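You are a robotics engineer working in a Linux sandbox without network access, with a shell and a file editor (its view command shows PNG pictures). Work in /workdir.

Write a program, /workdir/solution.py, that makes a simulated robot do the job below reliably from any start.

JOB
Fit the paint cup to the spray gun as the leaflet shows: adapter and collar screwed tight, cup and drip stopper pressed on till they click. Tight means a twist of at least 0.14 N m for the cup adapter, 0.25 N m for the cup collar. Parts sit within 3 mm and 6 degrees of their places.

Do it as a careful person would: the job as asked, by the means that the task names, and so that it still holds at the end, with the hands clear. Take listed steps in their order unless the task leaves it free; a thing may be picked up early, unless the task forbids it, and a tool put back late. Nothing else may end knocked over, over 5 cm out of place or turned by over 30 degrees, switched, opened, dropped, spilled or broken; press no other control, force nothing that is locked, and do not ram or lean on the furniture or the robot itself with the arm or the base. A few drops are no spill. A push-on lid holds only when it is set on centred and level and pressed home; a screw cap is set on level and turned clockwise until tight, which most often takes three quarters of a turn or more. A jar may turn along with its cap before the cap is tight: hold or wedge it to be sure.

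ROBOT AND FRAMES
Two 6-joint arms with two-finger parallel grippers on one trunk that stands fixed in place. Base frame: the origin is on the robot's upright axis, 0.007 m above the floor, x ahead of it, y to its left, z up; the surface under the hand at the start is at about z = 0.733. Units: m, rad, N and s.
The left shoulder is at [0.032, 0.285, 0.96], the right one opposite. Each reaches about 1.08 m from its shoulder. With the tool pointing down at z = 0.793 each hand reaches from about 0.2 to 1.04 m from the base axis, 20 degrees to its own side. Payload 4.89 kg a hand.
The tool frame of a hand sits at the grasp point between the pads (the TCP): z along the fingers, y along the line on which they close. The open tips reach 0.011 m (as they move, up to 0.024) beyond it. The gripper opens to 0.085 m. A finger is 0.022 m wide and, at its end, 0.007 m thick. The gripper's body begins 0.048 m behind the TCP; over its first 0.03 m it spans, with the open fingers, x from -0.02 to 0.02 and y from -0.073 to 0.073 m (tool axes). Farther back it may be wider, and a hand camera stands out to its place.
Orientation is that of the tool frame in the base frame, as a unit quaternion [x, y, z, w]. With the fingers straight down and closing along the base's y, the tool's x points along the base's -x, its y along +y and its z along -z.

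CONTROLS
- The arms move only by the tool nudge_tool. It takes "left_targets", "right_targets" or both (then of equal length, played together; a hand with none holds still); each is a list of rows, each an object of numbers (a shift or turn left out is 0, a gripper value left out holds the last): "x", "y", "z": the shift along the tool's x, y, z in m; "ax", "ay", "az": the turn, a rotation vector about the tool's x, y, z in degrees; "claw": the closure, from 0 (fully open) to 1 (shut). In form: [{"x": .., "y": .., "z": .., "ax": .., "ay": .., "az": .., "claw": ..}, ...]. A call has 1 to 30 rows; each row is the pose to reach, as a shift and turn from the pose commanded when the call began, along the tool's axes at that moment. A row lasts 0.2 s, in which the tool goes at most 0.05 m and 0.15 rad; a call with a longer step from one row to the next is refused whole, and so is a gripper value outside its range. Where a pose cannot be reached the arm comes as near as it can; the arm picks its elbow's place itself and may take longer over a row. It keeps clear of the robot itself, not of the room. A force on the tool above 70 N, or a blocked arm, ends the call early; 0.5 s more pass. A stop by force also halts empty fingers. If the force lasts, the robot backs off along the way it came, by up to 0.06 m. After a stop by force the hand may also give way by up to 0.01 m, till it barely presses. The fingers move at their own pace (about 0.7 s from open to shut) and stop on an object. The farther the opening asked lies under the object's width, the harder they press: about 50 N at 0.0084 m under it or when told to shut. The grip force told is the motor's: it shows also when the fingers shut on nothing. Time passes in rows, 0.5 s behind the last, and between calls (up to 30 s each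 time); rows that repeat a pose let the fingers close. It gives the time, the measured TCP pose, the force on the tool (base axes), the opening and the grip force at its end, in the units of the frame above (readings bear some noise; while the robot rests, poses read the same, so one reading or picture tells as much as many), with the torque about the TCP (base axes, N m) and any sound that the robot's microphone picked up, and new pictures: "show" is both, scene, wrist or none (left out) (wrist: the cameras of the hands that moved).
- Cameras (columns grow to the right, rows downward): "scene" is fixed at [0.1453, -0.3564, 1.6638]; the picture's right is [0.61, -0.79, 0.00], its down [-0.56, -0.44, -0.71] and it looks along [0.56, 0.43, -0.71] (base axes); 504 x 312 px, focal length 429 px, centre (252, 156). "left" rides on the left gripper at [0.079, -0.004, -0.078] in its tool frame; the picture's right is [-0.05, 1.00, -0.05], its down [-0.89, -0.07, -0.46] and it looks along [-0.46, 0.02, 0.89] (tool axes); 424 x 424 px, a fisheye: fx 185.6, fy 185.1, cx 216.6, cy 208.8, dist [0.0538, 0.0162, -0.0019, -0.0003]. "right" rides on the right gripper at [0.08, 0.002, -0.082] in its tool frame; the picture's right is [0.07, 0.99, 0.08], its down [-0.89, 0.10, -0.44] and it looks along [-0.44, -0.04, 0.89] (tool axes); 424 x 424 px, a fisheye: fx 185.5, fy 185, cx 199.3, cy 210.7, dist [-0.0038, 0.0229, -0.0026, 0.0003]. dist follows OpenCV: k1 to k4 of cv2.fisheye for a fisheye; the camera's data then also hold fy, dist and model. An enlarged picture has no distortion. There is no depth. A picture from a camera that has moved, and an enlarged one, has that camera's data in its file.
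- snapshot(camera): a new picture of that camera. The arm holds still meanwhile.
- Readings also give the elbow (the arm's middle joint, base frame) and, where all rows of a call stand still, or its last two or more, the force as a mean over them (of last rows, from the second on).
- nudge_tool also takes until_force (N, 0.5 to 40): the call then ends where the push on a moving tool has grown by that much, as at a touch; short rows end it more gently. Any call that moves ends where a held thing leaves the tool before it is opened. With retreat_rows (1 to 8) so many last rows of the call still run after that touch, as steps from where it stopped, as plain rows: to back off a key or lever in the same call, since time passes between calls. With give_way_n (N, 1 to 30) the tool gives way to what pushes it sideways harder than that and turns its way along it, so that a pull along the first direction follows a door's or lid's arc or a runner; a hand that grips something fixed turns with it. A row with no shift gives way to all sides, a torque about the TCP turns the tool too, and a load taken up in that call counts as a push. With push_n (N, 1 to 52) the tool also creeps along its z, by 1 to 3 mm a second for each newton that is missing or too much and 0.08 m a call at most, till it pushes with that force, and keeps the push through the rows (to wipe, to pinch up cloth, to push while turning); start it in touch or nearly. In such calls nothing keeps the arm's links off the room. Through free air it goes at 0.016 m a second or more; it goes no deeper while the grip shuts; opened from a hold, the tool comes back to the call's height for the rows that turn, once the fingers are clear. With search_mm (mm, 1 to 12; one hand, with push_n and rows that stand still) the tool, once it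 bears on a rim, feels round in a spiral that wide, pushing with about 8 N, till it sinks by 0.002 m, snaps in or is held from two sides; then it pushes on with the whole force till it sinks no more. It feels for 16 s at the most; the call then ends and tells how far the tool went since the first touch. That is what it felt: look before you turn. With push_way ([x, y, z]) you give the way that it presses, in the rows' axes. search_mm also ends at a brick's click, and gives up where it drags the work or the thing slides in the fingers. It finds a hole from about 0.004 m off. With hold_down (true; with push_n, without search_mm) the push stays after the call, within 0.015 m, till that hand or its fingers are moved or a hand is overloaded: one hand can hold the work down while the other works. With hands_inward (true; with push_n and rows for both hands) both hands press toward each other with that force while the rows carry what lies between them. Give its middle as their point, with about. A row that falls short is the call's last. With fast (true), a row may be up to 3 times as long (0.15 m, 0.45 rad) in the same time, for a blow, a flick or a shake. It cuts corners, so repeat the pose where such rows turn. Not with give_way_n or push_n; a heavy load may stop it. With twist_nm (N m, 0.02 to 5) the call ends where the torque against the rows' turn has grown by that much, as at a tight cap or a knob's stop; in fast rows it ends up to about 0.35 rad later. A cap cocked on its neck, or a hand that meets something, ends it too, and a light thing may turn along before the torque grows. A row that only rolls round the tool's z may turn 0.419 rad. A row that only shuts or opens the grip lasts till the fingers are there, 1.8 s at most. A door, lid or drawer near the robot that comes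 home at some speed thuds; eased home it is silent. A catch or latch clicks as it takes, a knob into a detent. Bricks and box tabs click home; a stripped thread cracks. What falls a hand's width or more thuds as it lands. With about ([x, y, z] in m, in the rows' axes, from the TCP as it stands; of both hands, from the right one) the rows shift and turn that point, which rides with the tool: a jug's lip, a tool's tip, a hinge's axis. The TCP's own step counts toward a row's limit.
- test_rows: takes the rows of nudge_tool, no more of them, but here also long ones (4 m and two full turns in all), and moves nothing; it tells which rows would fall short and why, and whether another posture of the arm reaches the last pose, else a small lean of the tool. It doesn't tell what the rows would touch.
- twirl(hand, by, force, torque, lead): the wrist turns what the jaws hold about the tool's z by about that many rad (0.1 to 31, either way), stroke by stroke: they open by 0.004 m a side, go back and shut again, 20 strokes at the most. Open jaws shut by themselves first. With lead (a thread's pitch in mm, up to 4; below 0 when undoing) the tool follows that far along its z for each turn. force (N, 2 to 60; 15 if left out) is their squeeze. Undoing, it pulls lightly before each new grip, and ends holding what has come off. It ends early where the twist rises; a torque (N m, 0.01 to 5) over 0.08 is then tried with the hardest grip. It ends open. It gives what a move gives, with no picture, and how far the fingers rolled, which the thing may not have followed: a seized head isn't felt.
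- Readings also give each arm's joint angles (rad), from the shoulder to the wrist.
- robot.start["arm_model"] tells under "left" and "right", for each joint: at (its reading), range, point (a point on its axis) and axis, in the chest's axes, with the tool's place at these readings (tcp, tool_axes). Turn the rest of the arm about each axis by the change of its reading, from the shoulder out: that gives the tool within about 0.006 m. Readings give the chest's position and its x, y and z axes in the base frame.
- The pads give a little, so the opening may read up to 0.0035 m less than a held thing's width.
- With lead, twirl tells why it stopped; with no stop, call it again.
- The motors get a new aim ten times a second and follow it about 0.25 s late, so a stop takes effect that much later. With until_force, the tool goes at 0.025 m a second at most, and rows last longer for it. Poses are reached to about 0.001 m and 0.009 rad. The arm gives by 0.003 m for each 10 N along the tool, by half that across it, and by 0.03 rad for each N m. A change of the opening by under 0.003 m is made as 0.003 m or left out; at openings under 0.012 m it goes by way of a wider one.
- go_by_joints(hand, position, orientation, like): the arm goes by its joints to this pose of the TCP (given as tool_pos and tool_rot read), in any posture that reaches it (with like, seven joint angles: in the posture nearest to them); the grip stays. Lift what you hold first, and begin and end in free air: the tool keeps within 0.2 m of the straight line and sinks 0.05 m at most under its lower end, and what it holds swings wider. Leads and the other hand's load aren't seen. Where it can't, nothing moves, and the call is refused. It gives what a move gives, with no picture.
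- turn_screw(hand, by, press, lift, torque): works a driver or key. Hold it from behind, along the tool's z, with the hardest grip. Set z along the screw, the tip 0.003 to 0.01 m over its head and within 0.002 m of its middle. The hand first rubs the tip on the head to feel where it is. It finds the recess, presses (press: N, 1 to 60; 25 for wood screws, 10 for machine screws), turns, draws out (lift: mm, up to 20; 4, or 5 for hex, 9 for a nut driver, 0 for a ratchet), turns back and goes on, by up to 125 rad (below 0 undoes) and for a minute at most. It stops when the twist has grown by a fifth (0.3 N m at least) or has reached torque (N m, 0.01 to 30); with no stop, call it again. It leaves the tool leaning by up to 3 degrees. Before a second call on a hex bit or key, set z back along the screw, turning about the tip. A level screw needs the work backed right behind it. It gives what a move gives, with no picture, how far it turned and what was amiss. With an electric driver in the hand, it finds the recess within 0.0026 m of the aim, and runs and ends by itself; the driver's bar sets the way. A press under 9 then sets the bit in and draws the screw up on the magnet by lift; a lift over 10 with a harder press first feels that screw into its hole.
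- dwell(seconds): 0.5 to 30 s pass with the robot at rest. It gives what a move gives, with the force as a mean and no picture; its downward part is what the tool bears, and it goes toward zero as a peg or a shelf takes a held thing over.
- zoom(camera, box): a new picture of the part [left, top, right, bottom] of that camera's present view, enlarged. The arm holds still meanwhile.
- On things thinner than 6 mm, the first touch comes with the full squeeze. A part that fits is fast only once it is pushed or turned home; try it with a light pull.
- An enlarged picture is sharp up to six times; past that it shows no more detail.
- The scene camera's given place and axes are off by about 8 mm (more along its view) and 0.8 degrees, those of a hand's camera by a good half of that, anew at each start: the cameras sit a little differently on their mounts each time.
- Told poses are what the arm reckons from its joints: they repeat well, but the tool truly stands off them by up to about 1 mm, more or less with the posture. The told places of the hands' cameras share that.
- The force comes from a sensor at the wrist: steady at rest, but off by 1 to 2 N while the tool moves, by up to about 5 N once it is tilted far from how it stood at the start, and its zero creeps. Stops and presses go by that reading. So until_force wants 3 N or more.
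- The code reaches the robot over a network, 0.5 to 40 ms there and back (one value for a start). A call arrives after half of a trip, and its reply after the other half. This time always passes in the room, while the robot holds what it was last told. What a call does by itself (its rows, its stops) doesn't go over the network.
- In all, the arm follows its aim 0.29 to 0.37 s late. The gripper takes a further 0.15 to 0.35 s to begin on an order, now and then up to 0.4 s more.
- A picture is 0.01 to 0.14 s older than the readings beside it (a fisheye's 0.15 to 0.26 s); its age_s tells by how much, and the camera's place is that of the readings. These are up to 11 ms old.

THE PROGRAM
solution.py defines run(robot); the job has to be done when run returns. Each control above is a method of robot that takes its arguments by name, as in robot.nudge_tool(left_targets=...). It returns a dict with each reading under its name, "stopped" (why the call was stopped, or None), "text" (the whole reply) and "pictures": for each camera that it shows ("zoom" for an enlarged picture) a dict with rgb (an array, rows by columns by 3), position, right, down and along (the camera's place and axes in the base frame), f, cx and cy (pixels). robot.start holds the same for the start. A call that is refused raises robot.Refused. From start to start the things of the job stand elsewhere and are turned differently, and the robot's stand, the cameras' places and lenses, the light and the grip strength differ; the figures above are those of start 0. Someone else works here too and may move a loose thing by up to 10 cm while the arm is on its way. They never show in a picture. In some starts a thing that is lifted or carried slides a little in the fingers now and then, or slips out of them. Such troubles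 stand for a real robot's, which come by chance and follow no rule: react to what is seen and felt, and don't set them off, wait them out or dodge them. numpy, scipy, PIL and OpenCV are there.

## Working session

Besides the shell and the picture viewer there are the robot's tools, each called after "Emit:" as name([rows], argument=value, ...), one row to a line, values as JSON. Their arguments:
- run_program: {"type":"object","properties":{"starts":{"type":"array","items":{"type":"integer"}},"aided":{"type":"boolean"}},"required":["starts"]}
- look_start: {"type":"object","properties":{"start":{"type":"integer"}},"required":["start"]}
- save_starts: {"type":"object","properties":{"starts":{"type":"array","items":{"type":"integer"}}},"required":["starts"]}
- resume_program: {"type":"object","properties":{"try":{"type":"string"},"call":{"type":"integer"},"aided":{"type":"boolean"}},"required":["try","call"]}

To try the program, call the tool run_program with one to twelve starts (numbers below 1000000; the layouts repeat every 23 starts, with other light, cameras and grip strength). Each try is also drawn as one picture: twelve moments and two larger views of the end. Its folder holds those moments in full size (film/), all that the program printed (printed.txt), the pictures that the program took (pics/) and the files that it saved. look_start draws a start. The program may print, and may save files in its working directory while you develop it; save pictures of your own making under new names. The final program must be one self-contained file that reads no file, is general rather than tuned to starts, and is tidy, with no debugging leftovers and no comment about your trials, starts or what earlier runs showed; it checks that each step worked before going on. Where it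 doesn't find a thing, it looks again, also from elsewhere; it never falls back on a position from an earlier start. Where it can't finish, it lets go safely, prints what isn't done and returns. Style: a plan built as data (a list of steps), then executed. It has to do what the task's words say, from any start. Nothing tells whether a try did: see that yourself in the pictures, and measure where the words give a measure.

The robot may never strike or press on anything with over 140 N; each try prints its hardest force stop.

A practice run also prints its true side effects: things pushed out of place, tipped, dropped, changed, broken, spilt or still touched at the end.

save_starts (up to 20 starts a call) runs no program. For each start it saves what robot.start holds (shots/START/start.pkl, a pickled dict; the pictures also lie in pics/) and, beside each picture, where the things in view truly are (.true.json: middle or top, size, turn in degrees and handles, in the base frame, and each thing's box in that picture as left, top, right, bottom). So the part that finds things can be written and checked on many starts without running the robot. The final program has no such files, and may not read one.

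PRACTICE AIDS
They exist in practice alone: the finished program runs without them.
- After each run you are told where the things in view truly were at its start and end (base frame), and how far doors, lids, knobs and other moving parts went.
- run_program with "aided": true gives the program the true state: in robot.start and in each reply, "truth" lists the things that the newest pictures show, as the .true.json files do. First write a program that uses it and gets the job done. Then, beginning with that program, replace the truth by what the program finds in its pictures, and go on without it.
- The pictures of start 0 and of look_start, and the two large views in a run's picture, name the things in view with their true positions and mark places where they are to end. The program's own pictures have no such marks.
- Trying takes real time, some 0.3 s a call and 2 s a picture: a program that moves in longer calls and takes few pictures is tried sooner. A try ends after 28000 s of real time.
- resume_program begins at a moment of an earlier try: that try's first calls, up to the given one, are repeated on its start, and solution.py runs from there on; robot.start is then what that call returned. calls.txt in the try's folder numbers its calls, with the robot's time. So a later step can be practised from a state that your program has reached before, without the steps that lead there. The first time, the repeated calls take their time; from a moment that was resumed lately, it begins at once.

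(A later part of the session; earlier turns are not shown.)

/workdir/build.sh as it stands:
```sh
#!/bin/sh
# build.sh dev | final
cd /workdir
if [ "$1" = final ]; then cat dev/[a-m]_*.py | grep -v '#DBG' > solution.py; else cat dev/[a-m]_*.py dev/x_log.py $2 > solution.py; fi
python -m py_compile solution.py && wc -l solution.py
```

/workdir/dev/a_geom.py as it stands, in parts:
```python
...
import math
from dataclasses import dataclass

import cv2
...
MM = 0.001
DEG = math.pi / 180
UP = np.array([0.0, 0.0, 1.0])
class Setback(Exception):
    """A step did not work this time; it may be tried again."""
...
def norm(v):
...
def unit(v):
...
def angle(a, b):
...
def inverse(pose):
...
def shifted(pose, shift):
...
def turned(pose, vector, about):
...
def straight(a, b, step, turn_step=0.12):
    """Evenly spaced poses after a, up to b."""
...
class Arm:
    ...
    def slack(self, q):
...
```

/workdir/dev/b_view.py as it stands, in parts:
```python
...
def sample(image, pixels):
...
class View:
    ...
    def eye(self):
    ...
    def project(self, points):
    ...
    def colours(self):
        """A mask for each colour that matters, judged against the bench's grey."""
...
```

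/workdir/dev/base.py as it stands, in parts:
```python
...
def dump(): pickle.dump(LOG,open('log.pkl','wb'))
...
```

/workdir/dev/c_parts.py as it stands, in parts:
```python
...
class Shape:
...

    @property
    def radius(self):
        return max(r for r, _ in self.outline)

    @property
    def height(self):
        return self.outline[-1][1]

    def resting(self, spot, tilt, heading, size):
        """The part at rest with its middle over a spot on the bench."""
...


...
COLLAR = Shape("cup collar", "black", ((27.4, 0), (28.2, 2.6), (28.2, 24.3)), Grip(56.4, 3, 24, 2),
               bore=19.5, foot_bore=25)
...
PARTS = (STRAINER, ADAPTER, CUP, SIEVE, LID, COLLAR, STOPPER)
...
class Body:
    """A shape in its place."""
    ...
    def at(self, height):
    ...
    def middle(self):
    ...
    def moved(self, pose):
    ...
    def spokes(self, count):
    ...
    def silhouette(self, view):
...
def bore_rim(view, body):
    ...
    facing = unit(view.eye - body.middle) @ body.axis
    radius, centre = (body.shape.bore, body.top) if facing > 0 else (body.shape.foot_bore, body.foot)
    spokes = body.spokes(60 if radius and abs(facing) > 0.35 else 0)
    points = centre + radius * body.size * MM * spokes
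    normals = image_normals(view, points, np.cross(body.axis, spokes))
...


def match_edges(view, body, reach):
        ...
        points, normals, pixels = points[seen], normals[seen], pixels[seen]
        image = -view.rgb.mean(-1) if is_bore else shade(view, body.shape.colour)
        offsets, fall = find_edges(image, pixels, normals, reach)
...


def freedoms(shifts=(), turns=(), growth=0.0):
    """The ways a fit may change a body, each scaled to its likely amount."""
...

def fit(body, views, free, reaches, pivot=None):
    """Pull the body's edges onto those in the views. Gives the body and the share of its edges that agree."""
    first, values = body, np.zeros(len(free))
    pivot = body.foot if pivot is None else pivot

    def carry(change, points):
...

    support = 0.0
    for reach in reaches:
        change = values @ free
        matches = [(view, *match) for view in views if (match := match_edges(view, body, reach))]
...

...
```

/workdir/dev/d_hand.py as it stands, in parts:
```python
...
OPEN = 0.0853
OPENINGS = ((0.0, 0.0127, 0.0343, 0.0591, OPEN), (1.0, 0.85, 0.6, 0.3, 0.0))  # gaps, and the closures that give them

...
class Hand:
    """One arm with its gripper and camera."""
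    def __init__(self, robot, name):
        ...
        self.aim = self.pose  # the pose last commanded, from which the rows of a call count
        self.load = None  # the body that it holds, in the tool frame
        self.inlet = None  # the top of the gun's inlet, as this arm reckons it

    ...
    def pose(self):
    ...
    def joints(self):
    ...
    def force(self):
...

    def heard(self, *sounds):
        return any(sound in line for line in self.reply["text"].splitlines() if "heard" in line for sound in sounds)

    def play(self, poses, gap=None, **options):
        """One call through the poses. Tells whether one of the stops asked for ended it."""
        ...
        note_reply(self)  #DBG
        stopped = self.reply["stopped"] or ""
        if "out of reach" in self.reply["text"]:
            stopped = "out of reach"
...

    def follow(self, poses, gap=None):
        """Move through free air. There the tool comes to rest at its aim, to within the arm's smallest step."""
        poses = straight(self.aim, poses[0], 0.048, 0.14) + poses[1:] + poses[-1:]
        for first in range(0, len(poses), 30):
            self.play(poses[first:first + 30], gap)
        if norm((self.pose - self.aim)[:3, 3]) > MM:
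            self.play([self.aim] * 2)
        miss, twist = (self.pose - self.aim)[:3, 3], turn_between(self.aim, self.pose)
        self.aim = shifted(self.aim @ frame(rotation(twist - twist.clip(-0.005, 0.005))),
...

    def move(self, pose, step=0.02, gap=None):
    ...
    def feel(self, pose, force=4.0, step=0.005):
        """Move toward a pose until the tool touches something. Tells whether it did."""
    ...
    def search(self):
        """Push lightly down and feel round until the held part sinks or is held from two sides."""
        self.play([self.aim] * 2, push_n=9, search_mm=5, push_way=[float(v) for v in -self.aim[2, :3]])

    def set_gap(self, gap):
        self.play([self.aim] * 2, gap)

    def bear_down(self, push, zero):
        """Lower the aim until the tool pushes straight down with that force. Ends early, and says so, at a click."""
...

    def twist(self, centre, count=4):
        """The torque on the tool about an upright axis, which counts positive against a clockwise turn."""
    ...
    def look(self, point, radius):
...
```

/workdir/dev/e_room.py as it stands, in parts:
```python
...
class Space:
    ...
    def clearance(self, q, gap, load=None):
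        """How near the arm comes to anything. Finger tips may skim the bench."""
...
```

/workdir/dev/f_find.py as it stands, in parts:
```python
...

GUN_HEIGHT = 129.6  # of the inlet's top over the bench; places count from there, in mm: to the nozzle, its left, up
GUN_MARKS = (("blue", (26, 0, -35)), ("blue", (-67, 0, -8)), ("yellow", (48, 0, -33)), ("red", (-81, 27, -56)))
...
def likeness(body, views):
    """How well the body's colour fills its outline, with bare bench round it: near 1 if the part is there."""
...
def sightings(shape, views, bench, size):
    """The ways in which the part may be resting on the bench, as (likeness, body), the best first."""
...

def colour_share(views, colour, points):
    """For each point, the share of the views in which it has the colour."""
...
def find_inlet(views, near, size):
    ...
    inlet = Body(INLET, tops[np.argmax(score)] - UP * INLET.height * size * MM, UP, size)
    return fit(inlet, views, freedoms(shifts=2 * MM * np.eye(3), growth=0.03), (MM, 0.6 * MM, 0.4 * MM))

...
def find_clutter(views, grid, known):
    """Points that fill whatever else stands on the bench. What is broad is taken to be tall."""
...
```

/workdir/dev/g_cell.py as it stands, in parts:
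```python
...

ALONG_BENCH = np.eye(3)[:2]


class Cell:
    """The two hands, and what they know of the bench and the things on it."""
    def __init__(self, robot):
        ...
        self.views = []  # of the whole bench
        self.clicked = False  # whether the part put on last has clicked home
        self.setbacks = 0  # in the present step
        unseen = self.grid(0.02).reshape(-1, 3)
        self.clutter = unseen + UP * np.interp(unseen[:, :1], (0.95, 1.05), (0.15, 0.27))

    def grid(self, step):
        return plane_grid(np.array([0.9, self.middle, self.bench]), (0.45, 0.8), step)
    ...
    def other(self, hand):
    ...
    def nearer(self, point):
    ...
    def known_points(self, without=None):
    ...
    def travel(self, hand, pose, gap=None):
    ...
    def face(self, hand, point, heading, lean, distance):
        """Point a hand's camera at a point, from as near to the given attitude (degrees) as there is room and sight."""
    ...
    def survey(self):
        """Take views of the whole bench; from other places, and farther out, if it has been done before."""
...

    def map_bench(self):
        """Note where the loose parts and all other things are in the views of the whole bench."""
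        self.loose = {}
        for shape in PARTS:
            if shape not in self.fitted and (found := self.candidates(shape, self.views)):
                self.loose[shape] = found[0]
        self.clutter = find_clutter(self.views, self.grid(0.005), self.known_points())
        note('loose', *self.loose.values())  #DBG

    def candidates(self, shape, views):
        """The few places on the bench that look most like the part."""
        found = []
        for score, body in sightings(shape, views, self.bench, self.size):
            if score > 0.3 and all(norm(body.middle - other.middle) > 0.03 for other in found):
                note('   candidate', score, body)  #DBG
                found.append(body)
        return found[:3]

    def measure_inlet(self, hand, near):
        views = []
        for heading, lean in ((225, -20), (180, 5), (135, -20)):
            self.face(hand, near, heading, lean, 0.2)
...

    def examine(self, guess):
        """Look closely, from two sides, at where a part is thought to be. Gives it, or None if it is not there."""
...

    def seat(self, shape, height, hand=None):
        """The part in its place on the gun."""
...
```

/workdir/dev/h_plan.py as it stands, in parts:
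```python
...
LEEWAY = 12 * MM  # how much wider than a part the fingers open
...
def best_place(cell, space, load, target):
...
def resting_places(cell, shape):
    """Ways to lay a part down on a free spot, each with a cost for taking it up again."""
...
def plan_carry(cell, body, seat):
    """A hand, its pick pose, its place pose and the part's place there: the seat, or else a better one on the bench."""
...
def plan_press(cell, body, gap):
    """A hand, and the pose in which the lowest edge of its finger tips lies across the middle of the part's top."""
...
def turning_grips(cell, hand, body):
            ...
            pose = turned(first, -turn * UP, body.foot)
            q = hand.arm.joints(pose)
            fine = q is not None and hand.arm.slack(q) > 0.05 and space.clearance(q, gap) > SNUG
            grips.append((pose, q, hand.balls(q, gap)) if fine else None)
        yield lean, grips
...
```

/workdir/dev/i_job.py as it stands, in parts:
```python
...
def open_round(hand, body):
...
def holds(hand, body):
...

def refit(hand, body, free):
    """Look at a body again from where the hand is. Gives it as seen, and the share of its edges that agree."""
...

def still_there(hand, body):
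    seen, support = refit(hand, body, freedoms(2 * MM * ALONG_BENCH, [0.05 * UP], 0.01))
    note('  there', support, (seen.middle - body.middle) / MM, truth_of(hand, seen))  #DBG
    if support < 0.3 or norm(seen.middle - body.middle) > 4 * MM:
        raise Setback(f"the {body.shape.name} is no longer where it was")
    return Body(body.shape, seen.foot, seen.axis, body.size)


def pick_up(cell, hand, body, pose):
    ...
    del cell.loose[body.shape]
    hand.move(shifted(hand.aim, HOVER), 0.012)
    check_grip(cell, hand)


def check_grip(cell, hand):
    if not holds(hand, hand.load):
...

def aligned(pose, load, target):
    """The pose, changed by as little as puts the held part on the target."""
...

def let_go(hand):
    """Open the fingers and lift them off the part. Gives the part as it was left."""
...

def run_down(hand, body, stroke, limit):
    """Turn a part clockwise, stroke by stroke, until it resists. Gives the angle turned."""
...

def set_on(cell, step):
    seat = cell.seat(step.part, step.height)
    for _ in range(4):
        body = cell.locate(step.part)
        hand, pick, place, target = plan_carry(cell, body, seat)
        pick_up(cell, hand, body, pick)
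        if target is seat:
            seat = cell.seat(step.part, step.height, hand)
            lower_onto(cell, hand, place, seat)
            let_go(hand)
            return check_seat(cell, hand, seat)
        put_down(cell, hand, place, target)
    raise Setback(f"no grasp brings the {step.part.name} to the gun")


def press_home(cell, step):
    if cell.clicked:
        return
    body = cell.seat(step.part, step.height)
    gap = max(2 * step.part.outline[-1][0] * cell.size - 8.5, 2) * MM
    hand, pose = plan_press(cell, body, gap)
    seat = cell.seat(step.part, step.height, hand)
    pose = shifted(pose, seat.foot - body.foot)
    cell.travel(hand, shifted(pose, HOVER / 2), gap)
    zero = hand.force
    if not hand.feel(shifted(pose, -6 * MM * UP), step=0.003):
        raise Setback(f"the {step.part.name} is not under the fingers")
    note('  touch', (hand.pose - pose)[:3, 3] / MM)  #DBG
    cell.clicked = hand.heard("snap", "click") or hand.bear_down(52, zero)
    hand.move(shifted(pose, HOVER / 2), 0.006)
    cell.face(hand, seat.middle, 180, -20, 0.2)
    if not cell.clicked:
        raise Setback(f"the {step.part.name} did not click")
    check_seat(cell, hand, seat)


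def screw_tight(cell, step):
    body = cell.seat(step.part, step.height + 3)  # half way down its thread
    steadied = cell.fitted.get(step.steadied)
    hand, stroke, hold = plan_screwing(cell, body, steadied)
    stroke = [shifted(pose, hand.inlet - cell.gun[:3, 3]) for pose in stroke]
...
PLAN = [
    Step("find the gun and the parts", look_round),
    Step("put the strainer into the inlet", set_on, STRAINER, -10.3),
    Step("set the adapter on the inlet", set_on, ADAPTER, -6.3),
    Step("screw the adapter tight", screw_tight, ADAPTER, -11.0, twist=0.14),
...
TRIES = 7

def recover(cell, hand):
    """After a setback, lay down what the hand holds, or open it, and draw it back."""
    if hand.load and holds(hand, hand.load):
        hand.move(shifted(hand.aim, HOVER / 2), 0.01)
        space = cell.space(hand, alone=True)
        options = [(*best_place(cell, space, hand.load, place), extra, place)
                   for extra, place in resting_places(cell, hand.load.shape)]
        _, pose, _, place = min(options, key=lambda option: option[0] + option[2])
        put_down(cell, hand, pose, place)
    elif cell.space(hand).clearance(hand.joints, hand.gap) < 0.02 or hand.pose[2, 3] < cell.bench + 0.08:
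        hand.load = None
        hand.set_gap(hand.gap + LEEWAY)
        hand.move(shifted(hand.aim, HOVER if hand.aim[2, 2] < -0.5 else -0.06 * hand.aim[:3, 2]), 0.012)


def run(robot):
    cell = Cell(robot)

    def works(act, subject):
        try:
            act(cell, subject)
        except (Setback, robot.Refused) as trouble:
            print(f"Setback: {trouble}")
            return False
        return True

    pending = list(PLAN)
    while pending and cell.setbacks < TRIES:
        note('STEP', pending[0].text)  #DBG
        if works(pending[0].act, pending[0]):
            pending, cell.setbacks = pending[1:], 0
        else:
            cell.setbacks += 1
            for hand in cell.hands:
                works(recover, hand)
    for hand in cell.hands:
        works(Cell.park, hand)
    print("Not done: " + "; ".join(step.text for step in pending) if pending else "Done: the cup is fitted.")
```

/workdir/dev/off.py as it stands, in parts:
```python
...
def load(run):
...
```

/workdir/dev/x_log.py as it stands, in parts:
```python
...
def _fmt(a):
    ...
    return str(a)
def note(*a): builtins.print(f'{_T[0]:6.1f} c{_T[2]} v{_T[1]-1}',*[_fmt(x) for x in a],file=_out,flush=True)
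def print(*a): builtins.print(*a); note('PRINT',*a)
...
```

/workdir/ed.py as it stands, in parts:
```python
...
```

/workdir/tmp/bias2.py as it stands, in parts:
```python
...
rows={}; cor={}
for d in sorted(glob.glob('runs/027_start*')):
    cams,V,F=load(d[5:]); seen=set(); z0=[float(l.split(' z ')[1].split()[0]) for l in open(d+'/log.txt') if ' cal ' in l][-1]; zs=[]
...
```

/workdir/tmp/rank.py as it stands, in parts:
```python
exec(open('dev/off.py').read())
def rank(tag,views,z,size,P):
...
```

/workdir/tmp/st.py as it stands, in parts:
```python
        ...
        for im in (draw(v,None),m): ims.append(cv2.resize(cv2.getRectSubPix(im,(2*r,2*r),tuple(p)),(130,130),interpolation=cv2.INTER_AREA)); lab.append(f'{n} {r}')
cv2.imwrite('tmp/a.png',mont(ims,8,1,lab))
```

```bash
cd /workdir && python - <<'E'
from ed import ed
ed('a_geom.py','from dataclasses import dataclass\n','from dataclasses import dataclass, replace\n')
ed('c_parts.py','''    def resting(self, spot''','''    @property
    def showing(self):
        """The shape without the narrow foot, which is hidden once it is fitted."""
        outline = itertools.dropwhile(lambda corner: corner[0] < 0.95 * self.radius, self.outline)
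        return replace(self, outline=tuple(outline))

    def resting(self, spot''')
ed('d_hand.py','''        self.load = None  # the body''','''        self.idle_force = self.force  # what the sensor read when the tool last stood in free air
        self.clicked = False
        self.load = None  # the body''',
('    def heard(self','    def play('),'''    @property
    def give(self):
        """How far the force on the tool has pushed it off its aim."""
        return (self.force - self.idle_force) * COMPLIANCE

''',
'''OPENINGS = (''','''COMPLIANCE = np.array([0.15, 0.15, 0.45]) * MM  # of an arm, for each newton along the base's axes
OPENINGS = (''',
'''        stopped = self.reply["stopped"] or ""
''','''        self.clicked |= any("heard" in line and ("snap" in line or "click" in line)
                            for line in self.reply["text"].splitlines())
        stopped = self.reply["stopped"] or ""
''',
('    def follow(','        if norm((self.pose - self.aim)[:3, 3]) > MM'),'''    def follow(self, poses, gap=None):
        """Move through free air. There the tool comes to rest at its aim, to within the arm's smallest step."""
        poses = straight(self.aim, poses[0], 0.048, 0.14) + poses[1:] + poses[-1:]
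        for first in range(0, len(poses), 30):
            if self.play(poses[first:first + 30], gap):  # the fingers have left something that they touched
                nearest = np.argmin([np.linalg.norm(pose - self.pose) for pose in poses])
                return self.follow(poses[nearest:], gap)
''',
'''        miss, twist = (self.pose''','''        self.idle_force = self.force
        miss, twist = (self.pose''',
'''push_way=[float(v) for v in -self.aim[2, :3]])
''','''push_way=[float(v) for v in -self.aim[2, :3]])
        self.aim = shifted(self.pose, -self.give)
        note('    searched', self.reply["stopped"], self.force - self.idle_force)  #DBG
''',
('    def bear_down','    def twist('),'''    def bear_down(self, push):
        """Lower the aim until something clicks, or the tool pushes straight down with that force."""
        height = self.pose[2, 3]
        for _ in range(16):
            miss = self.give - push * UP * COMPLIANCE
            if self.clicked or miss[2] > -0.7 * MM or self.pose[2, 3] < height - 5 * MM:
                break
            self.play([shifted(self.aim, miss.clip(-3 * MM, 3 * MM))] * 2)
            note('    bear', self.force - self.idle_force, (self.pose[2, 3] - height) / MM, (self.aim - self.pose)[:3, 3] / MM)  #DBG

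    def ease_off(self):
        """Give way until the tool barely presses."""
        for _ in range(4):
            if norm(self.force - self.idle_force) > 3.5:
                self.play([shifted(self.aim, 0.8 * self.give)] * 2)

''')
ed('f_find.py','''def colour_share(''','''def recognise(shape, views, bench, size):
    """The part as it rests on the bench in close views, or None if it is not there."""
    rivals, results = {}, []
    for _, body in sightings(shape, views, bench, size):
        rivals.setdefault(round(angle(body.axis, UP) / DEG), body)
    for tilt, rival in rivals.items():
        for turn in range(0, 360 if tilt % 180 else 1, 45):
            body = rival.moved(turned(np.eye(4), turn * DEG * UP, rival.middle))
            free = freedoms([*(4 * MM * ALONG_BENCH), 0.5 * MM * UP], [0.3 * UP, 0.03 * np.cross(UP, body.axis)], 0.01)
            body, support = fit(body, views, free, np.array([3, 2, 1.5, 1, 0.6]) * MM, body.middle)
            results.append((support + likeness(body, views) / 2 + 0.05 * (tilt == 0), body))
            note('   rival', results[-1][0], support, body)  #DBG
    score, body = max(results, key=lambda result: result[0], default=(0, None))
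    return body if score > 0.62 else None


def recognise_fitted(seat, views):
    """The part in or above its seat on the gun, or None if it is not there."""
    free = freedoms([*(0.5 * MM * ALONG_BENCH), 3 * MM * UP], 0.02 * len(views) ** 2 * ALONG_BENCH, 0.005)
    results = []
    for rise in (0, -4, 4, 8, 12, 16):
        body = replace(seat, shape=seat.shape.showing, foot=seat.at(rise))
        body, support = fit(body, views, free, np.array([2.5, 1.5, 1, 0.6]) * MM, body.middle)
        colour = np.mean([view.colours[seat.shape.colour][(body.silhouette(view) * view.unhidden) > 0].mean()
                          for view in views])
        results.append((support * colour, replace(body, shape=seat.shape)))
        note('   perch', rise, support, colour, (body.middle - seat.middle) / MM, angle(body.axis, UP) / DEG)  #DBG
    score, body = max(results, key=lambda result: result[0])
    return body if score > 0.3 else None


def colour_share(''','GUN_HEIGHT = 129.6','ALONG_BENCH = np.eye(3)[:2]\nGUN_HEIGHT = 129.6')
ed('g_cell.py','''ALONG_BENCH = np.eye(3)[:2]


''','')
E
cat > tmp/seatt.py <<'E'
exec(open('dev/off.py').read())
import re
log=[]
def note(*a): log.append(a)
ON={s.part:s.height for s in PLAN if s.act is set_on}
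R={}
for d in sorted(glob.glob('runs/027_start*')):
    cams,V,F=load(d[5:])
    for f in F:
        v=V[f['views'][0]]; b=unplain(f['before'])
        if v.tag!='refit' or v.load or b.middle[2]<.82: continue
        k=PARTS.index(b.shape); hs=[s.height for s in PLAN if s.part is b.shape]
        z0=bench_of(d[5:])+GUN_HEIGHT*b.size*MM; h=min(hs,key=lambda h:abs(z0+h*b.size*MM-b.foot[2]))
        tests=[('+',b)]+([('-',Body(PARTS[k+1],b.at(ON[PARTS[k+1]]-h),UP,b.size))] if k<6 else [])
        for sign,s in tests:
            log.clear(); recognise_fitted(s,[v]); a=max(log,key=lambda a:a[2]*a[3])
            R.setdefault((PARTS.index(s.shape),s.shape.name,sign),[]).append(f'{a[2]*100:.0f}/{a[3]*100:.0f}/{a[4][2]:.0f}')
for k,r in sorted(R.items()): print(*k[1:],*r)
E
cat > tmp/rec.py <<'E'
exec(open('dev/off.py').read())
log=[]
def note(*a): log.append(a)
R={}
for d in sorted(glob.glob(f'runs/{sys.argv[1]}_start*')):
    cams,V,F=load(d[5:]); done=set()
    for f in F:
        v=V[f['views'][0]]; b=unplain(f['before'])
        if v.tag!='examine' or v.number in done or (len(sys.argv)>2 and not any(n in b.shape.name for n in sys.argv[2:])): continue
        done.add(v.number); log.clear(); r=recognise(b.shape,[V[n] for n in f['views']],bench_of(d[5:]),b.size)
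        t=(v.truth or {}).get(b.shape.name); log.sort(key=lambda a:-a[1])
        if not log: continue
        there=t and norm(np.array(t['centre'])-log[0][3].middle)<.01
        second=max([a[1] for a in log if angle(a[3].axis,log[0][3].axis)>.3],default=0)
        R.setdefault((b.shape.name,'+' if there else '-' if t else '?'),[]).append(f'{log[0][1]*100:.0f}/{second*100:.0f}'+(f"/{(t['centre'][2]-log[0][3].middle[2])/MM:.1f}"+('!' if abs(t['tilt']-angle(log[0][3].axis,UP)/DEG)>10 else '') if there else ''))
for k,r in sorted(R.items()): print(*k,*r)
E
(python tmp/seatt.py > tmp/o1 2>&1 & python tmp/rec.py 027 > tmp/o2 2>&1; wait; tail -20 tmp/o1; tail -20 tmp/o2)
```

```text
inlet strainer + 78/99/0 90/98/1 82/96/-1 100/99/-1 99/95/-0 93/99/-0 100/98/-1 100/97/-1 100/97/-0 99/96/-0
cup adapter + 65/65/1 57/61/2 60/66/1 44/69/0 59/72/-0 63/64/-1 49/69/0 77/57/1 51/62/1 64/80/0 46/67/1 63/64/-1 49/68/0 77/62/1 51/64/1 73/61/-3 52/69/1
cup adapter - 36/46/-2 36/28/-2 31/50/-3 27/45/-4 28/32/-2 32/55/-2 33/31/-2 35/33/-3 28/33/-2 25/34/-3
paint cup + 69/82/0 97/99/0 37/7/-4 95/98/-0 31/13/17 53/60/-2 73/4/0 82/61/-1 61/5/0 92/20/-0 54/74/-2 93/78/-2 58/59/1 83/97/-1 58/6/-5 79/70/-1
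paint cup - 17/7/16 23/3/4 23/16/17 17/4/-3 14/1/-4 13/14/5 24/1/4 16/1/12 30/2/4 21/1/-3 22/0/-3 23/5/16 13/1/-0 3/6/-0 23/7/-3 3/1/4 19/1/4
cup sieve + 85/100/1 85/100/-1 41/95/-2 91/99/-1 86/100/-3 92/99/-3 91/100/-1 89/100/-2
cup sieve - 0/0/0 7/0/0 0/0/0 7/0/-0 0/0/0 7/0/-1 0/0/-0 11/0/-1 0/0/-0 7/0/-0 5/0/-0 9/0/-0 0/0/0 6/0/-1 0/0/0 7/0/-2
cup lid + 98/100/-0 99/98/-1 100/99/-1 98/70/-1 100/98/-3 99/98/-2 98/96/-1
cup lid - 21/0/-4 12/13/13 12/8/13 22/0/-6 4/0/16 13/6/15 11/35/16 16/0/-1
cup collar + 55/99/0 70/58/0 60/98/-2 59/98/-0 56/70/-0 66/98/-0 73/98/-0 43/72/-1 54/97/-2 43/75/0 74/97/-1 56/99/-1 58/98/-1
cup collar - 12/0/-0 16/0/13 16/0/2 16/4/14 16/2/14 14/7/9 14/9/11
drip stopper + 72/82/1 100/95/1 41/83/0 100/96/-0 53/85/-0 95/97/-1 67/87/-2 68/80/-0 94/89/1 43/68/-2
drip stopper - 0/0/0 0/0/0 6/3/4 0/0/0 0/0/0 0/0/0 0/0/0 0/0/0 4/0/1 0/0/0 0/0/0 0/0/0 0/0/-0
cup adapter + 122/61/-0.0 105/62/-0.0 62/54/-2.1! 64/62/-2.1! 95/58/-0.6 115/63/-0.4 107/58/0.1 113/71/-0.6 119/68/0.1 120/63/-0.3 122/62/-0.2 118/65/0.3
cup adapter - 29/28 36/31 43/31 52/43 40/40 30/29 48/47 36/26 30/28 26/22 40/38 28/27 36/35 33/30 34/27 25/25 26/26 23/22 28/26 28/28 39/35 29/29 35/29 23/22 40/36 22/22 20/19 37/32 43/35 31/27 21/14 20/20 18/17 35/29 39/32 23/23 32/29 42/37 33/31 29/28 42/37 21/21 22/22 31/31 25/22 22/20 23/22 34/33 31/31 25/24 30/30 23/22 25/23 30/24 23/21 29/27 25/24 27/23
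cup adapter ? 112/81
cup collar + 137/96/0.4 132/92/0.5 129/100/0.7 131/91/0.5 103/100/-0.3 128/94/0.2 125/78/0.5 99/98/-0.6 112/101/0.1 127/95/0.1 103/98/0.1 133/94/0.7
cup lid + 144/91/0.9 143/57/0.5 140/49/-0.2 139/51/0.5 138/55/0.9 140/53/0.1 141/47/0.9 130/55/0.4
cup lid - 16/15 1/0 31/28 11/7 1/0 33/26 12/8 15/10 14/8 9/2 11/11 5/0 30/27 8/7 5/0 33/32 10/8 5/0 5/0 30/26 12/10 9/7 29/24 22/21 5/0 24/23 50/38
cup sieve + 133/55/0.2 129/54/-0.1 128/53/-0.1 120/52/0.3 131/66/-0.4 110/55/0.4 131/51/0.4 134/54/0.7
drip stopper + 133/88/-0.2 128/76/0.3 133/75/-0.3 112/68/0.2 114/69/0.2 126/69/0.7
inlet strainer + 145/70/0.2 148/83/0.3 150/79/-0.4 146/80/-0.4 138/78/0.5 141/73/-0.7 113/64/-0.3 145/70/0.1 143/80/0.6
inlet strainer ? 103/73 123/76
paint cup + 129/57/0.2 135/47/-0.8 112/46/-0.8 135/58/-0.6 124/51/-0.3 133/45/-0.9 139/55/0.1 131/50/0.3 127/41/0.7
paint cup - 25/24 31/31
```

```bash
cd /workdir && cat > tmp/col.py <<'E'
exec(open('dev/off.py').read())
ims=[]
for run,ns in (('027_start2',(79,80)),('027_start4',(79,80)),('027_start4',(86,87)),('027_start5',(85,86))):
    cams,V,F=load(run); W=[V[n] for n in ns]; f=max([f for f in F if ns[0] in f['views']],key=lambda f:f['support']); b=unplain(f['after'])
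    out=[]
    for sg in (1,-1):
        r=[]
        for fb in (24.0,24.4,24.8,25.2,25.6):
            c=Body(replace(COLLAR,foot_bore=fb),b.foot if sg>0 else b.top,sg*b.axis,b.size)
            c,s=fit(c,W,freedoms([*(4 * MM * ALONG_BENCH), 0.5 * MM * UP], [0.3 * UP],0.01),np.array([2,1.5,1,.6])*MM,c.middle); r.append(round(float(s),2))
            if fb==24.8: ims.append(draw(W[0],c,k=1.2)[130:-130,130:-130])
        out.append((round(float(unit(W[0].eye-c.middle)@c.axis),2),r))
    print(run,out)
cv2.imwrite('tmp/a.png',mont(ims[2:6],4,.75))
E
python tmp/col.py
```

```text
027_start2 [(-0.46, [0.58, 0.57, 0.58, 0.59, 0.58]), (0.46, [0.59, 0.59, 0.59, 0.59, 0.59])]
027_start4 [(0.46, [0.57, 0.57, 0.57, 0.57, 0.57]), (-0.46, [0.65, 0.67, 0.63, 0.62, 0.62])]
027_start4 [(-0.46, [0.65, 0.66, 0.67, 0.67, 0.67]), (0.46, [0.61, 0.61, 0.61, 0.61, 0.61])]
027_start5 [(-0.47, [0.58, 0.57, 0.57, 0.58, 0.54]), (0.47, [0.58, 0.58, 0.58, 0.58, 0.58])]
```

View /workdir/tmp/a.png

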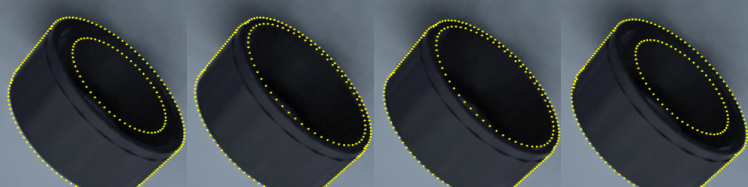

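```bash
cd /workdir && python - <<'E'
from ed import ed
ed('c_parts.py','image = -view.rgb.mean(-1) if is_bore','image = -20 * np.sqrt(view.rgb.mean(-1)) if is_bore')
ed('f_find.py','score > 0.62','score > 0.72','(support * colour,','(support + 0.3 * colour,','return body if score > 0.3 else None','return body if score > 0.56 else None')
E
sed -i 's/(24.0,24.4,24.8,25.2,25.6)/(23.2,23.6,24.0,24.4,24.8,25.2)/' tmp/col.py; python tmp/col.py
```

```text
027_start2 [(-0.46, [0.64, 0.59, 0.58, 0.57, 0.59, 0.62]), (0.46, [0.6, 0.6, 0.6, 0.6, 0.6, 0.6])]
027_start4 [(0.46, [0.59, 0.59, 0.59, 0.59, 0.59, 0.59]), (-0.46, [0.66, 0.68, 0.67, 0.65, 0.64, 0.64])]
027_start4 [(-0.46, [0.67, 0.68, 0.67, 0.66, 0.68, 0.7]), (0.46, [0.62, 0.62, 0.62, 0.62, 0.62, 0.62])]
027_start5 [(-0.47, [0.61, 0.59, 0.59, 0.56, 0.57, 0.63]), (0.47, [0.59, 0.59, 0.59, 0.59, 0.59, 0.59])]
```

```bash
cd /workdir && cat > tmp/col2.py <<'E'
exec(open('dev/off.py').read())
ims=[]
for run,ns in (('027_start2',(79,80)),('027_start5',(85,86))):
    cams,V,F=load(run); W=[V[n] for n in ns]; f=max([f for f in F if ns[0] in f['views']],key=lambda f:f['support']); b=unplain(f['after'])
    sg=-np.sign((W[0].eye-b.middle)@b.axis); c=Body(COLLAR,b.foot if sg>0 else b.top,sg*b.axis,b.size)
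    c,s=fit(c,W,freedoms([*(4 * MM * ALONG_BENCH), 0.5 * MM * UP], [0.3 * UP],0.01),np.array([2,1.5,1,.6])*MM,c.middle)
    for v in W:
        P=c.foot+np.arange(15,30,.1)[:,None,None]*c.size*MM*c.spokes(360)
        im=np.clip(sample(v.rgb,v.project(P))*5,0,255).astype(np.uint8)
        for r in (20,25): im[(r-15)*10,::6]=(0,255,255)
        ims.append(im)
cv2.imwrite('tmp/a.png',np.vstack([np.hstack(ims[:2]),np.hstack(ims[2:])]))
E
python tmp/col2.py
```

```text
(no output)
```

View /workdir/tmp/a.png

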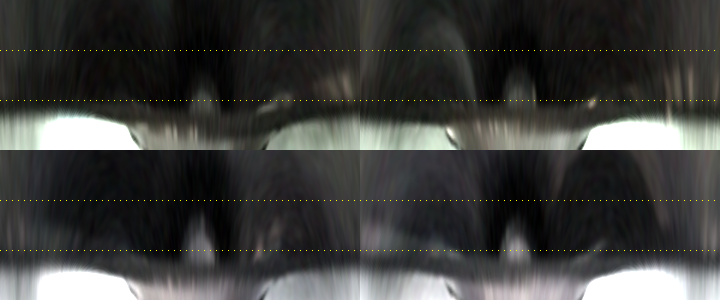

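```bash
cd /workdir && python - <<'E'
from ed import ed
ed('c_parts.py','''    radius, centre = (body.shape.bore, body.top) if facing > 0 else (body.shape.foot_bore, body.foot)
    spokes = body.spokes(60 if radius and abs(facing) > 0.35 else 0)
''','''    radius, centre, count = (body.shape.bore, body.top, 60) if facing > 0 else (body.shape.foot_bore, body.foot, 30)
    spokes = body.spokes(count if radius and abs(facing) > 0.35 else 0)
''')
ed('g_cell.py','''        self.clicked = False  # whether the part put on last has clicked home
        self.setbacks = 0  # in the present step
''','''        self.setbacks = 0  # with the present part
''',
'''    def grid(self''','''    @property
    def clicked(self):
        """Whether the part put on last has clicked home."""
        return any(hand.clicked for hand in self.hands)

    def grid(self''',
('    def map_bench','    def measure_inlet'),'''    def map_bench(self):
        """Note where the loose parts and all other things are in the views of the whole bench."""
        self.loose = {}
        for shape in PARTS:
            if shape not in self.fitted and (found := self.candidates(shape, self.views, self.gun[:3, 3])):
                self.loose[shape] = found[0]
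        self.clutter = find_clutter(self.views, self.grid(0.005), self.known_points())
        note('loose', *self.loose.values())  #DBG

    def candidates(self, shape, views, near):
        """The few places on the bench that look most like the part, with a leaning to those near a point."""
        scored = [(score - 0.5 * max(norm(body.middle - near) - 0.25, 0), body)
                  for score, body in sightings(shape, views, self.bench, self.size)]
        found = []
        for score, body in sorted(scored, key=lambda item: -item[0]):
            if score > 0.2 and len(found) < 3 and all(norm(body.middle - other.middle) > 0.025 for other in found):
                note('   candidate', score, body, truth_of(self, body))  #DBG
                found.append(body)
        return found

''',
('    def examine(','    def seat('),'''    def look_twice(self, point, radius, lean=-20, distance=0.24):
        """Views of a point from two sides; after a setback, from others than before."""
        hand, views = self.nearer(point), []
        swing = min(self.setbacks, 3) * self.random.uniform(-15, 15)
        for heading in (215, 145):
            self.face(hand, point, heading + swing, lean, distance)
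            views.append(hand.look(point, radius))
        return views

    def is_over_inlet(self, body):
        return norm((body.middle - self.gun[:3, 3])[:2]) < 0.035 and body.middle[2] > self.gun[2, 3] - 0.02

    def examine(self, guess):
        """Look closely at where a part is thought to be. Gives it, or None if it is not there."""
        views = self.look_twice(guess.middle, guess.extent + 0.03)
        if self.is_over_inlet(guess):
            return recognise_fitted(guess, views)
        return recognise(guess.shape, views, self.bench, self.size)

    def guesses(self, seat):
        """Places to look for a part: where it was, round about there, anywhere on the bench, and in its seat."""
        shape, spot = seat.shape, seat.foot
        if last := self.loose.get(shape):
            spot = np.r_[last.middle[:2], self.bench]
            if self.is_over_inlet(last):
                yield seat
            elif last.middle[2] < self.bench + last.extent:
                yield last
            yield from self.candidates(shape, self.look_twice(spot, 0.19, -5, 0.36), spot)
        self.survey()
        self.map_bench()
        yield from self.candidates(shape, self.views, spot)
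        self.loose[shape] = last or seat
        yield seat

    def locate(self, seat):
        for guess in self.guesses(seat):
            if body := self.examine(guess):
                self.loose[seat.shape] = body
                note('located', body, truth_of(self, body))  #DBG
                return body
        raise Setback(f"the {seat.shape.name} is not to be found")

''')
ed('h_plan.py','''            fine = q is not None and hand.arm.slack(q) > 0.05 and space.clearance(q, gap) > SNUG
''','''            fine = all(joints is not None and hand.arm.slack(joints) > 0.05 for joints in (q, above))
            fine = fine and min(space.clearance(q, gap), space.clearance(above, gap)) > SNUG
''','''            q = hand.arm.joints(pose)
''','''            q, above = hand.arm.joints(pose), hand.arm.joints(shifted(pose, 0.7 * HOVER))
''')
ed('i_job.py',
('def refit(','def still_there'),'''def close_view(hand, body):
    return [hand.look(body.middle, body.extent + 0.014)]


''',
'''    seen, support = refit(hand, body, freedoms(2 * MM * ALONG_BENCH, [0.05 * UP], 0.01))
''','''    seen, support = fit(body, close_view(hand, body), freedoms(2 * MM * ALONG_BENCH, [0.05 * UP], 0.01))
''',
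'''    return Body(body.shape, seen.foot, seen.axis, body.size)
''','''    return replace(seen, size=body.size)
''',
'''    hand.move(shifted(hand.aim, HOVER), 0.012)
    check_grip(cell, hand)
''','''    hand.move(shifted(hand.aim, HOVER), 0.012)
    check_grip(hand)
''',
('def check_grip(','def aligned('),'''def check_grip(hand):
    if not holds(hand, hand.load):
        raise Setback(f"the {hand.load.shape.name} has slipped out of the fingers")


def look_at_load(hand):
    """See whether the part has slid in the fingers, and if so, where to."""
    check_grip(hand)
    x, y, z = hand.pose[:3, :3].T
    held = hand.held
    views, free = close_view(hand, held), freedoms([MM * x, 0.3 * MM * y, MM * z], [0.05 * y], 0.005)
    slides = [0 * UP] + [-far * MM * way for far in (3.5, 7, 10.5) for way in (UP, -z, unit(UP - z))]
    fits = [fit(replace(held, foot=held.foot + slide), views, free) for slide in slides]
    seen, support = max(fits, key=lambda result: result[1] - 10 * norm(result[0].middle - held.middle))
    note('  load', support, (seen.foot - held.foot) / MM, angle(seen.axis, held.axis) / DEG, fits[0][1], 'prior', truth_of(hand, held), 'seen', truth_of(hand, seen))  #DBG
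    if support > 0.4 and max(norm(seen.foot - held.foot), norm(seen.top - held.top)) > 1.5 * MM:
        hand.load = replace(seen, size=held.size).moved(inverse(hand.pose))


''',
('def let_go(','def run_down('),'''def let_go(cell, hand):
    hand.ease_off()
    body, hand.load = hand.held, None
    cell.loose[body.shape] = body
    open_round(hand, body)
    hand.move(shifted(hand.aim, HOVER), 0.012)


def put_down(cell, hand, pose, place):
    cell.travel(hand, shifted(pose, HOVER))
    look_at_load(hand)
    pose = aligned(pose, hand.load, place)
    hand.move(shifted(pose, HOVER / 2))
    hand.feel(shifted(pose, -6 * MM * UP))
    let_go(cell, hand)


def lower_onto(cell, hand, pose, seat):
    """Lower the held part into its seat, feeling round for the way in wherever it lands on a rim."""
    def proud():
        check_grip(hand)
        note('  at', (hand.held.foot - seat.foot) / MM, 'proud', (hand.held.foot - seat.foot)[2] / MM)  #DBG
        return (hand.held.foot - seat.foot)[2]

    cell.travel(hand, shifted(pose, HOVER))
    hand.clicked = cell.other(hand).clicked = False
    for _ in range(3):
        look_at_load(hand)
        pose = aligned(pose, hand.load, seat)
        hand.move(shifted(pose, 0.6 * HOVER))
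        if hand.feel(shifted(pose, -8 * MM * UP), step=0.003):
            note('  touch', True, (hand.held.foot - seat.foot) / MM)  #DBG
            before, now = math.inf, proud()
            while 1.5 * MM < now < before - 1.5 * MM:
                hand.search()
                before, now = now, proud()
            if now < 2.5 * MM:
                return
        hand.move(shifted(pose, 0.6 * HOVER), 0.01)
    raise Setback(f"the {seat.shape.name} does not go into its seat")


def sits(body, seat):
    if body is None:
        return False
    off = body.middle - seat.middle
    note('  seat', off / MM, angle(body.axis, UP) / DEG, truth_of(0, seat))  #DBG
    return max(norm(off[:2]), off[2]) < 3 * MM and angle(body.axis, seat.axis) < 5 * DEG


def check_seat(cell, hand, seat):
    """See that a part sits in its seat: from where the hand is, and if in doubt from two more sides."""
    if not (sits(recognise_fitted(seat, close_view(hand, seat)), seat) or sits(cell.examine(seat), seat)):
        raise Setback(f"the {seat.shape.name} does not sit in its place")


''',
('def set_on(','def screw_tight('),'''def set_on(cell, step):
    seat = cell.seat(step.part, step.height)
    for _ in range(4):
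        body = cell.locate(seat)
        if sits(body, seat):
            break
        hand, pick, place, target = plan_carry(cell, body, seat)
        pick_up(cell, hand, body, pick)
        if target is seat:
            seat = cell.seat(step.part, step.height, hand)
            lower_onto(cell, hand, place, seat)
            let_go(cell, hand)
            check_seat(cell, hand, seat)
            break
        put_down(cell, hand, place, target)
    else:
        raise Setback(f"no grasp brings the {step.part.name} to the gun")
    del cell.loose[step.part]
    cell.fitted[step.part] = seat


def press_home(cell, step):
    if cell.clicked:
        return
    body = cell.seat(step.part, step.height)
    gap = max(2 * step.part.outline[-1][0] * cell.size - 8.5, 2) * MM
    hand, pose = plan_press(cell, body, gap)
    seat = cell.seat(step.part, step.height, hand)
    pose = shifted(pose, seat.foot - body.foot)
    cell.travel(hand, shifted(pose, HOVER / 2), gap)
    if not hand.feel(shifted(pose, -6 * MM * UP), step=0.003):
        raise Setback(f"the {step.part.name} is not under the fingers")
    note('  touch', (hand.pose - pose)[:3, 3] / MM)  #DBG
    hand.bear_down(52)
    hand.move(shifted(pose, HOVER / 2), 0.006)
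    cell.face(hand, seat.middle, 180, -20, 0.2)
    if not cell.clicked:
        raise Setback(f"the {step.part.name} did not click")
    check_seat(cell, hand, seat)


''',
('def recover(',''),'''def recover(cell, hand):
    """After a setback, lay down what the hand holds, or open it, and draw it back."""
    if hand.load and not holds(hand, hand.load):
        cell.loose[hand.load.shape], hand.load = hand.held, None
    if hand.load:
        hand.move(shifted(hand.aim, HOVER / 2), 0.01)
        space = cell.space(hand, alone=True)
        options = [(*best_place(cell, space, hand.load, place), extra, place)
                   for extra, place in resting_places(cell, hand.load.shape)]
        _, pose, _, place = min(options, key=lambda option: option[0] + option[2])
        put_down(cell, hand, pose, place)
    elif cell.space(hand).clearance(hand.joints, hand.gap) < 0.02 or hand.pose[2, 3] < cell.bench + 0.08:
        hand.ease_off()
        hand.set_gap(hand.gap + LEEWAY)
        hand.move(shifted(hand.aim, HOVER if hand.aim[2, 2] < -0.5 else -0.06 * hand.aim[:3, 2]), 0.012)


def run(robot):
    cell = Cell(robot)

    def works(act, subject):
        try:
            act(cell, subject)
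        except (Setback, robot.Refused) as trouble:
            print(f"Setback: {trouble}")
            return False
        return True

    parts, done = [step.part for step in PLAN], 0
    while done < len(PLAN) and cell.setbacks < TRIES:
        step = PLAN[done]
        note('STEP', step.text)  #DBG
        if works(step.act, step):
            done += 1
            cell.setbacks *= step.part in parts[done:]
            continue
        cell.setbacks += 1
        for hand in cell.hands:
            any(works(recover, hand) for _ in range(2))
        if step.part in cell.fitted:  # go back, and see first whether it is still in its place
            cell.loose[step.part] = cell.fitted.pop(step.part)
        done = parts.index(step.part)
    for hand in cell.hands:
        works(Cell.park, hand)
    left = "; ".join(step.text for step in PLAN[done:])
    print(f"Not done: {left}" if left else "Done: the cup is fitted.")
''')
ed('d_hand.py','''    @property
    def give(''','''    @property
    def held(self):
        return self.load.moved(self.pose)

    @property
    def give(''')
ed('c_parts.py','def fit(body, views, free, reaches, pivot=None):','def fit(body, views, free, reaches=(2.5, 1.5, 1, 0.6)):',
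'''    first, values = body, np.zeros(len(free))
    pivot = body.foot if pivot is None else pivot
''','''    first, pivot, values = body, body.middle, np.zeros(len(free))
''','    for reach in reaches:\n','    for reach in np.array(reaches) * MM:\n')
ed('f_find.py','np.array([3, 2, 1.5, 1, 0.6]) * MM, body.middle)','(3, 2, 1.5, 1, 0.6))',', np.array([2.5, 1.5, 1, 0.6]) * MM, body.middle)',')','(MM, 0.6 * MM, 0.4 * MM))','(1, 0.6, 0.4))')
ed('x_log.py','def note(*a): builtins.print(f\'{_T[0]:6.1f} c{_T[2]} v{_T[1]-1}\',*[_fmt(x) for x in a],file=_out,flush=True)','''class _P(pickle.Pickler):
    def persistent_id(s,o):
        if isinstance(o,Shape): return ('shape',o.name)
        if isinstance(o,_Counted): return ('robot',0)
        if isinstance(o,View): return ('none',0)
        if isinstance(o,dict) and 'text' in o and 'time' in o: return ('reply',0)
        if isinstance(o,type) and globals().get(o.__name__) is o and o.__name__ in ('Cell','Hand','Arm','Camera','Body'): return ('class',o.__name__)
def note(*a):
    builtins.print(f'{_T[0]:6.1f} c{_T[2]} v{_T[1]-1}',*[_fmt(x) for x in a],file=_out,flush=True)
    if a[0]=='STEP':
        with open(f'state{_T[2]}.pkl','wb') as f: _P(f).dump((a[1],sys._getframe(1).f_locals['cell']))''')
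E
cat > mkres.py <<'E'
# mkres.py run call [extra.py] : build a solution that goes on from the state saved at that STEP
import sys,zlib,base64,os
b=base64.b85encode(zlib.compress(open(f'runs/{sys.argv[1]}/state{sys.argv[2]}.pkl','rb').read())).decode()
open('tmp/res.py','w').write(f'''
import zlib,base64,io
_Cell=Cell
class _Resumed:
    park=Cell.park
    def __new__(c,robot):
        class U(pickle.Unpickler):
            def persistent_load(s,p): return dict(shape=lambda:[x for x in PARTS if x.name==p[1]][0],robot=lambda:robot,none=lambda:None,reply=lambda:robot.start,**{{'class':lambda:_Cell if p[1]=='Cell' else globals()[p[1]]}})[p[0]]()
        text,cell=U(io.BytesIO(zlib.decompress(base64.b85decode({b!r})))).load()
        PLAN[:]=PLAN[[s.text for s in PLAN].index(text):][:STEPS]
        return cell
Cell=_Resumed; STEPS={os.environ.get("STEPS",99)}
'''+(open(sys.argv[3]).read() if len(sys.argv)>3 else ''))
os.system('./build.sh dev tmp/res.py')
E
cat > tmp/drop.py <<'E'

# stress test: open the fingers somewhere on the way, once for some of the parts
_follow=Hand.follow; _dropped=set(); _rng=[]
def _dropping(self,poses,gap=None):
    if not _rng: _rng.append(np.random.default_rng(int(abs(self.pose[0,3])*1e6)+SEED))
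    if self.load and self.load.shape not in _dropped and sys._getframe(1).f_code.co_name=='travel':
        _dropped.add(self.load.shape)
        if _rng[0].random()<SHARE:
            k=int(_rng[0].integers(0,len(poses))); _nt=self.robot.nudge_tool; n=[0]; shape=self.load.shape
            class R:
                def nudge_tool(s,**kw):
                    rows=kw[self.name+'_targets']
                    for r in rows:
                        if n[0]>=k: r['claw']=float(np.interp(self.load.width+0.006,*OPENINGS))
                        n[0]+=1
                    return _nt(**kw)
            robot,self.robot=self.robot,R()
            try: _follow(self,poses[:k+6],gap)
            finally: self.robot=robot; note('DROP',shape.name,k,len(poses),self.held)
            self.set_gap(0.0); raise Setback('dropped for the test')
    return _follow(self,poses,gap)
Hand.follow=_dropping; SHARE=0.6; SEED=0
E
./build.sh dev && python tmp/plan.py 2 5 12 | grep "screwing\|FAIL\|slow"; sed -i 's/a\[2\]\*a\[3\]/a[2]+.3*a[3]/' tmp/seatt.py; python tmp/seatt.py | grep "adapter\|paint"
```

```text
1805 solution.py
adapt screwing 2.887 left (h 330 lean 0 roll 0) 15 False
colla screwing 2.223 left (h 240 lean -15 roll 0) 27 (h 244 lean -85 roll 0)
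adapt screwing 2.872 right (h 312 lean 0 roll 0) 15 False
colla screwing 1.892 right (h 282 lean 0 roll 0) 30 (h 132 lean -85 roll 0)
adapt screwing 3.467 right (h 288 lean -15 roll 0) 12 False
colla screwing 2.308 right (h 276 lean -25 roll 0) 25 (h 135 lean -85 roll 0)
cup adapter + 66/65/0 56/61/2 59/66/1 48/68/1 59/72/-1 64/63/-1 48/69/0 78/57/1 47/62/1 63/80/0 46/69/0 63/64/-1 49/68/0 75/62/1 50/64/1 74/61/-3 52/69/1
cup adapter - 35/46/-2 38/29/-3 31/50/-3 28/45/-4 28/32/-2 32/55/-2 32/31/-2 34/33/-3 29/33/-2 27/34/-3
paint cup + 69/82/0 97/99/0 38/4/2 95/98/-0 46/4/-1 53/60/-2 73/4/0 82/61/-1 61/5/0 92/20/-0 54/74/-2 93/78/-2 58/59/1 83/97/-1 58/6/-5 79/70/-1
paint cup - 17/7/16 23/3/4 23/16/17 17/4/-3 14/1/-4 13/14/5 24/1/4 16/1/12 30/2/4 21/1/-3 22/0/-3 23/5/16 13/1/-0 3/6/-0 23/7/9 3/1/4 19/1/4
```

```bash
cd /workdir && python - <<'E'
from ed import ed
ed('g_cell.py','''        self.loose = {}
        for shape''','''        self.loose = {shape: body for shape, body in self.loose.items() if self.is_over_inlet(body)}
        for shape''','self.loose[shape] = found[0]','self.loose.setdefault(shape, found[0])')
E
sed -i 's/SHARE=0.6/SHARE=0.55/' tmp/drop.py; ./build.sh dev tmp/drop.py; python tmp/plan.py 1 | head -3 | cut -c1-80
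```

```text
1827 solution.py
== 1 [ 0.8196 -0.2318  0.8772] 1.032011585915918
strai carry 0.4186 right pick (h 195 lean -15 roll 0) place (h 255 lean -15 roll
adapt carry 0.414 right pick (h 180 lean 0 roll 0) place (h 240 lean 0 roll 0) s
```

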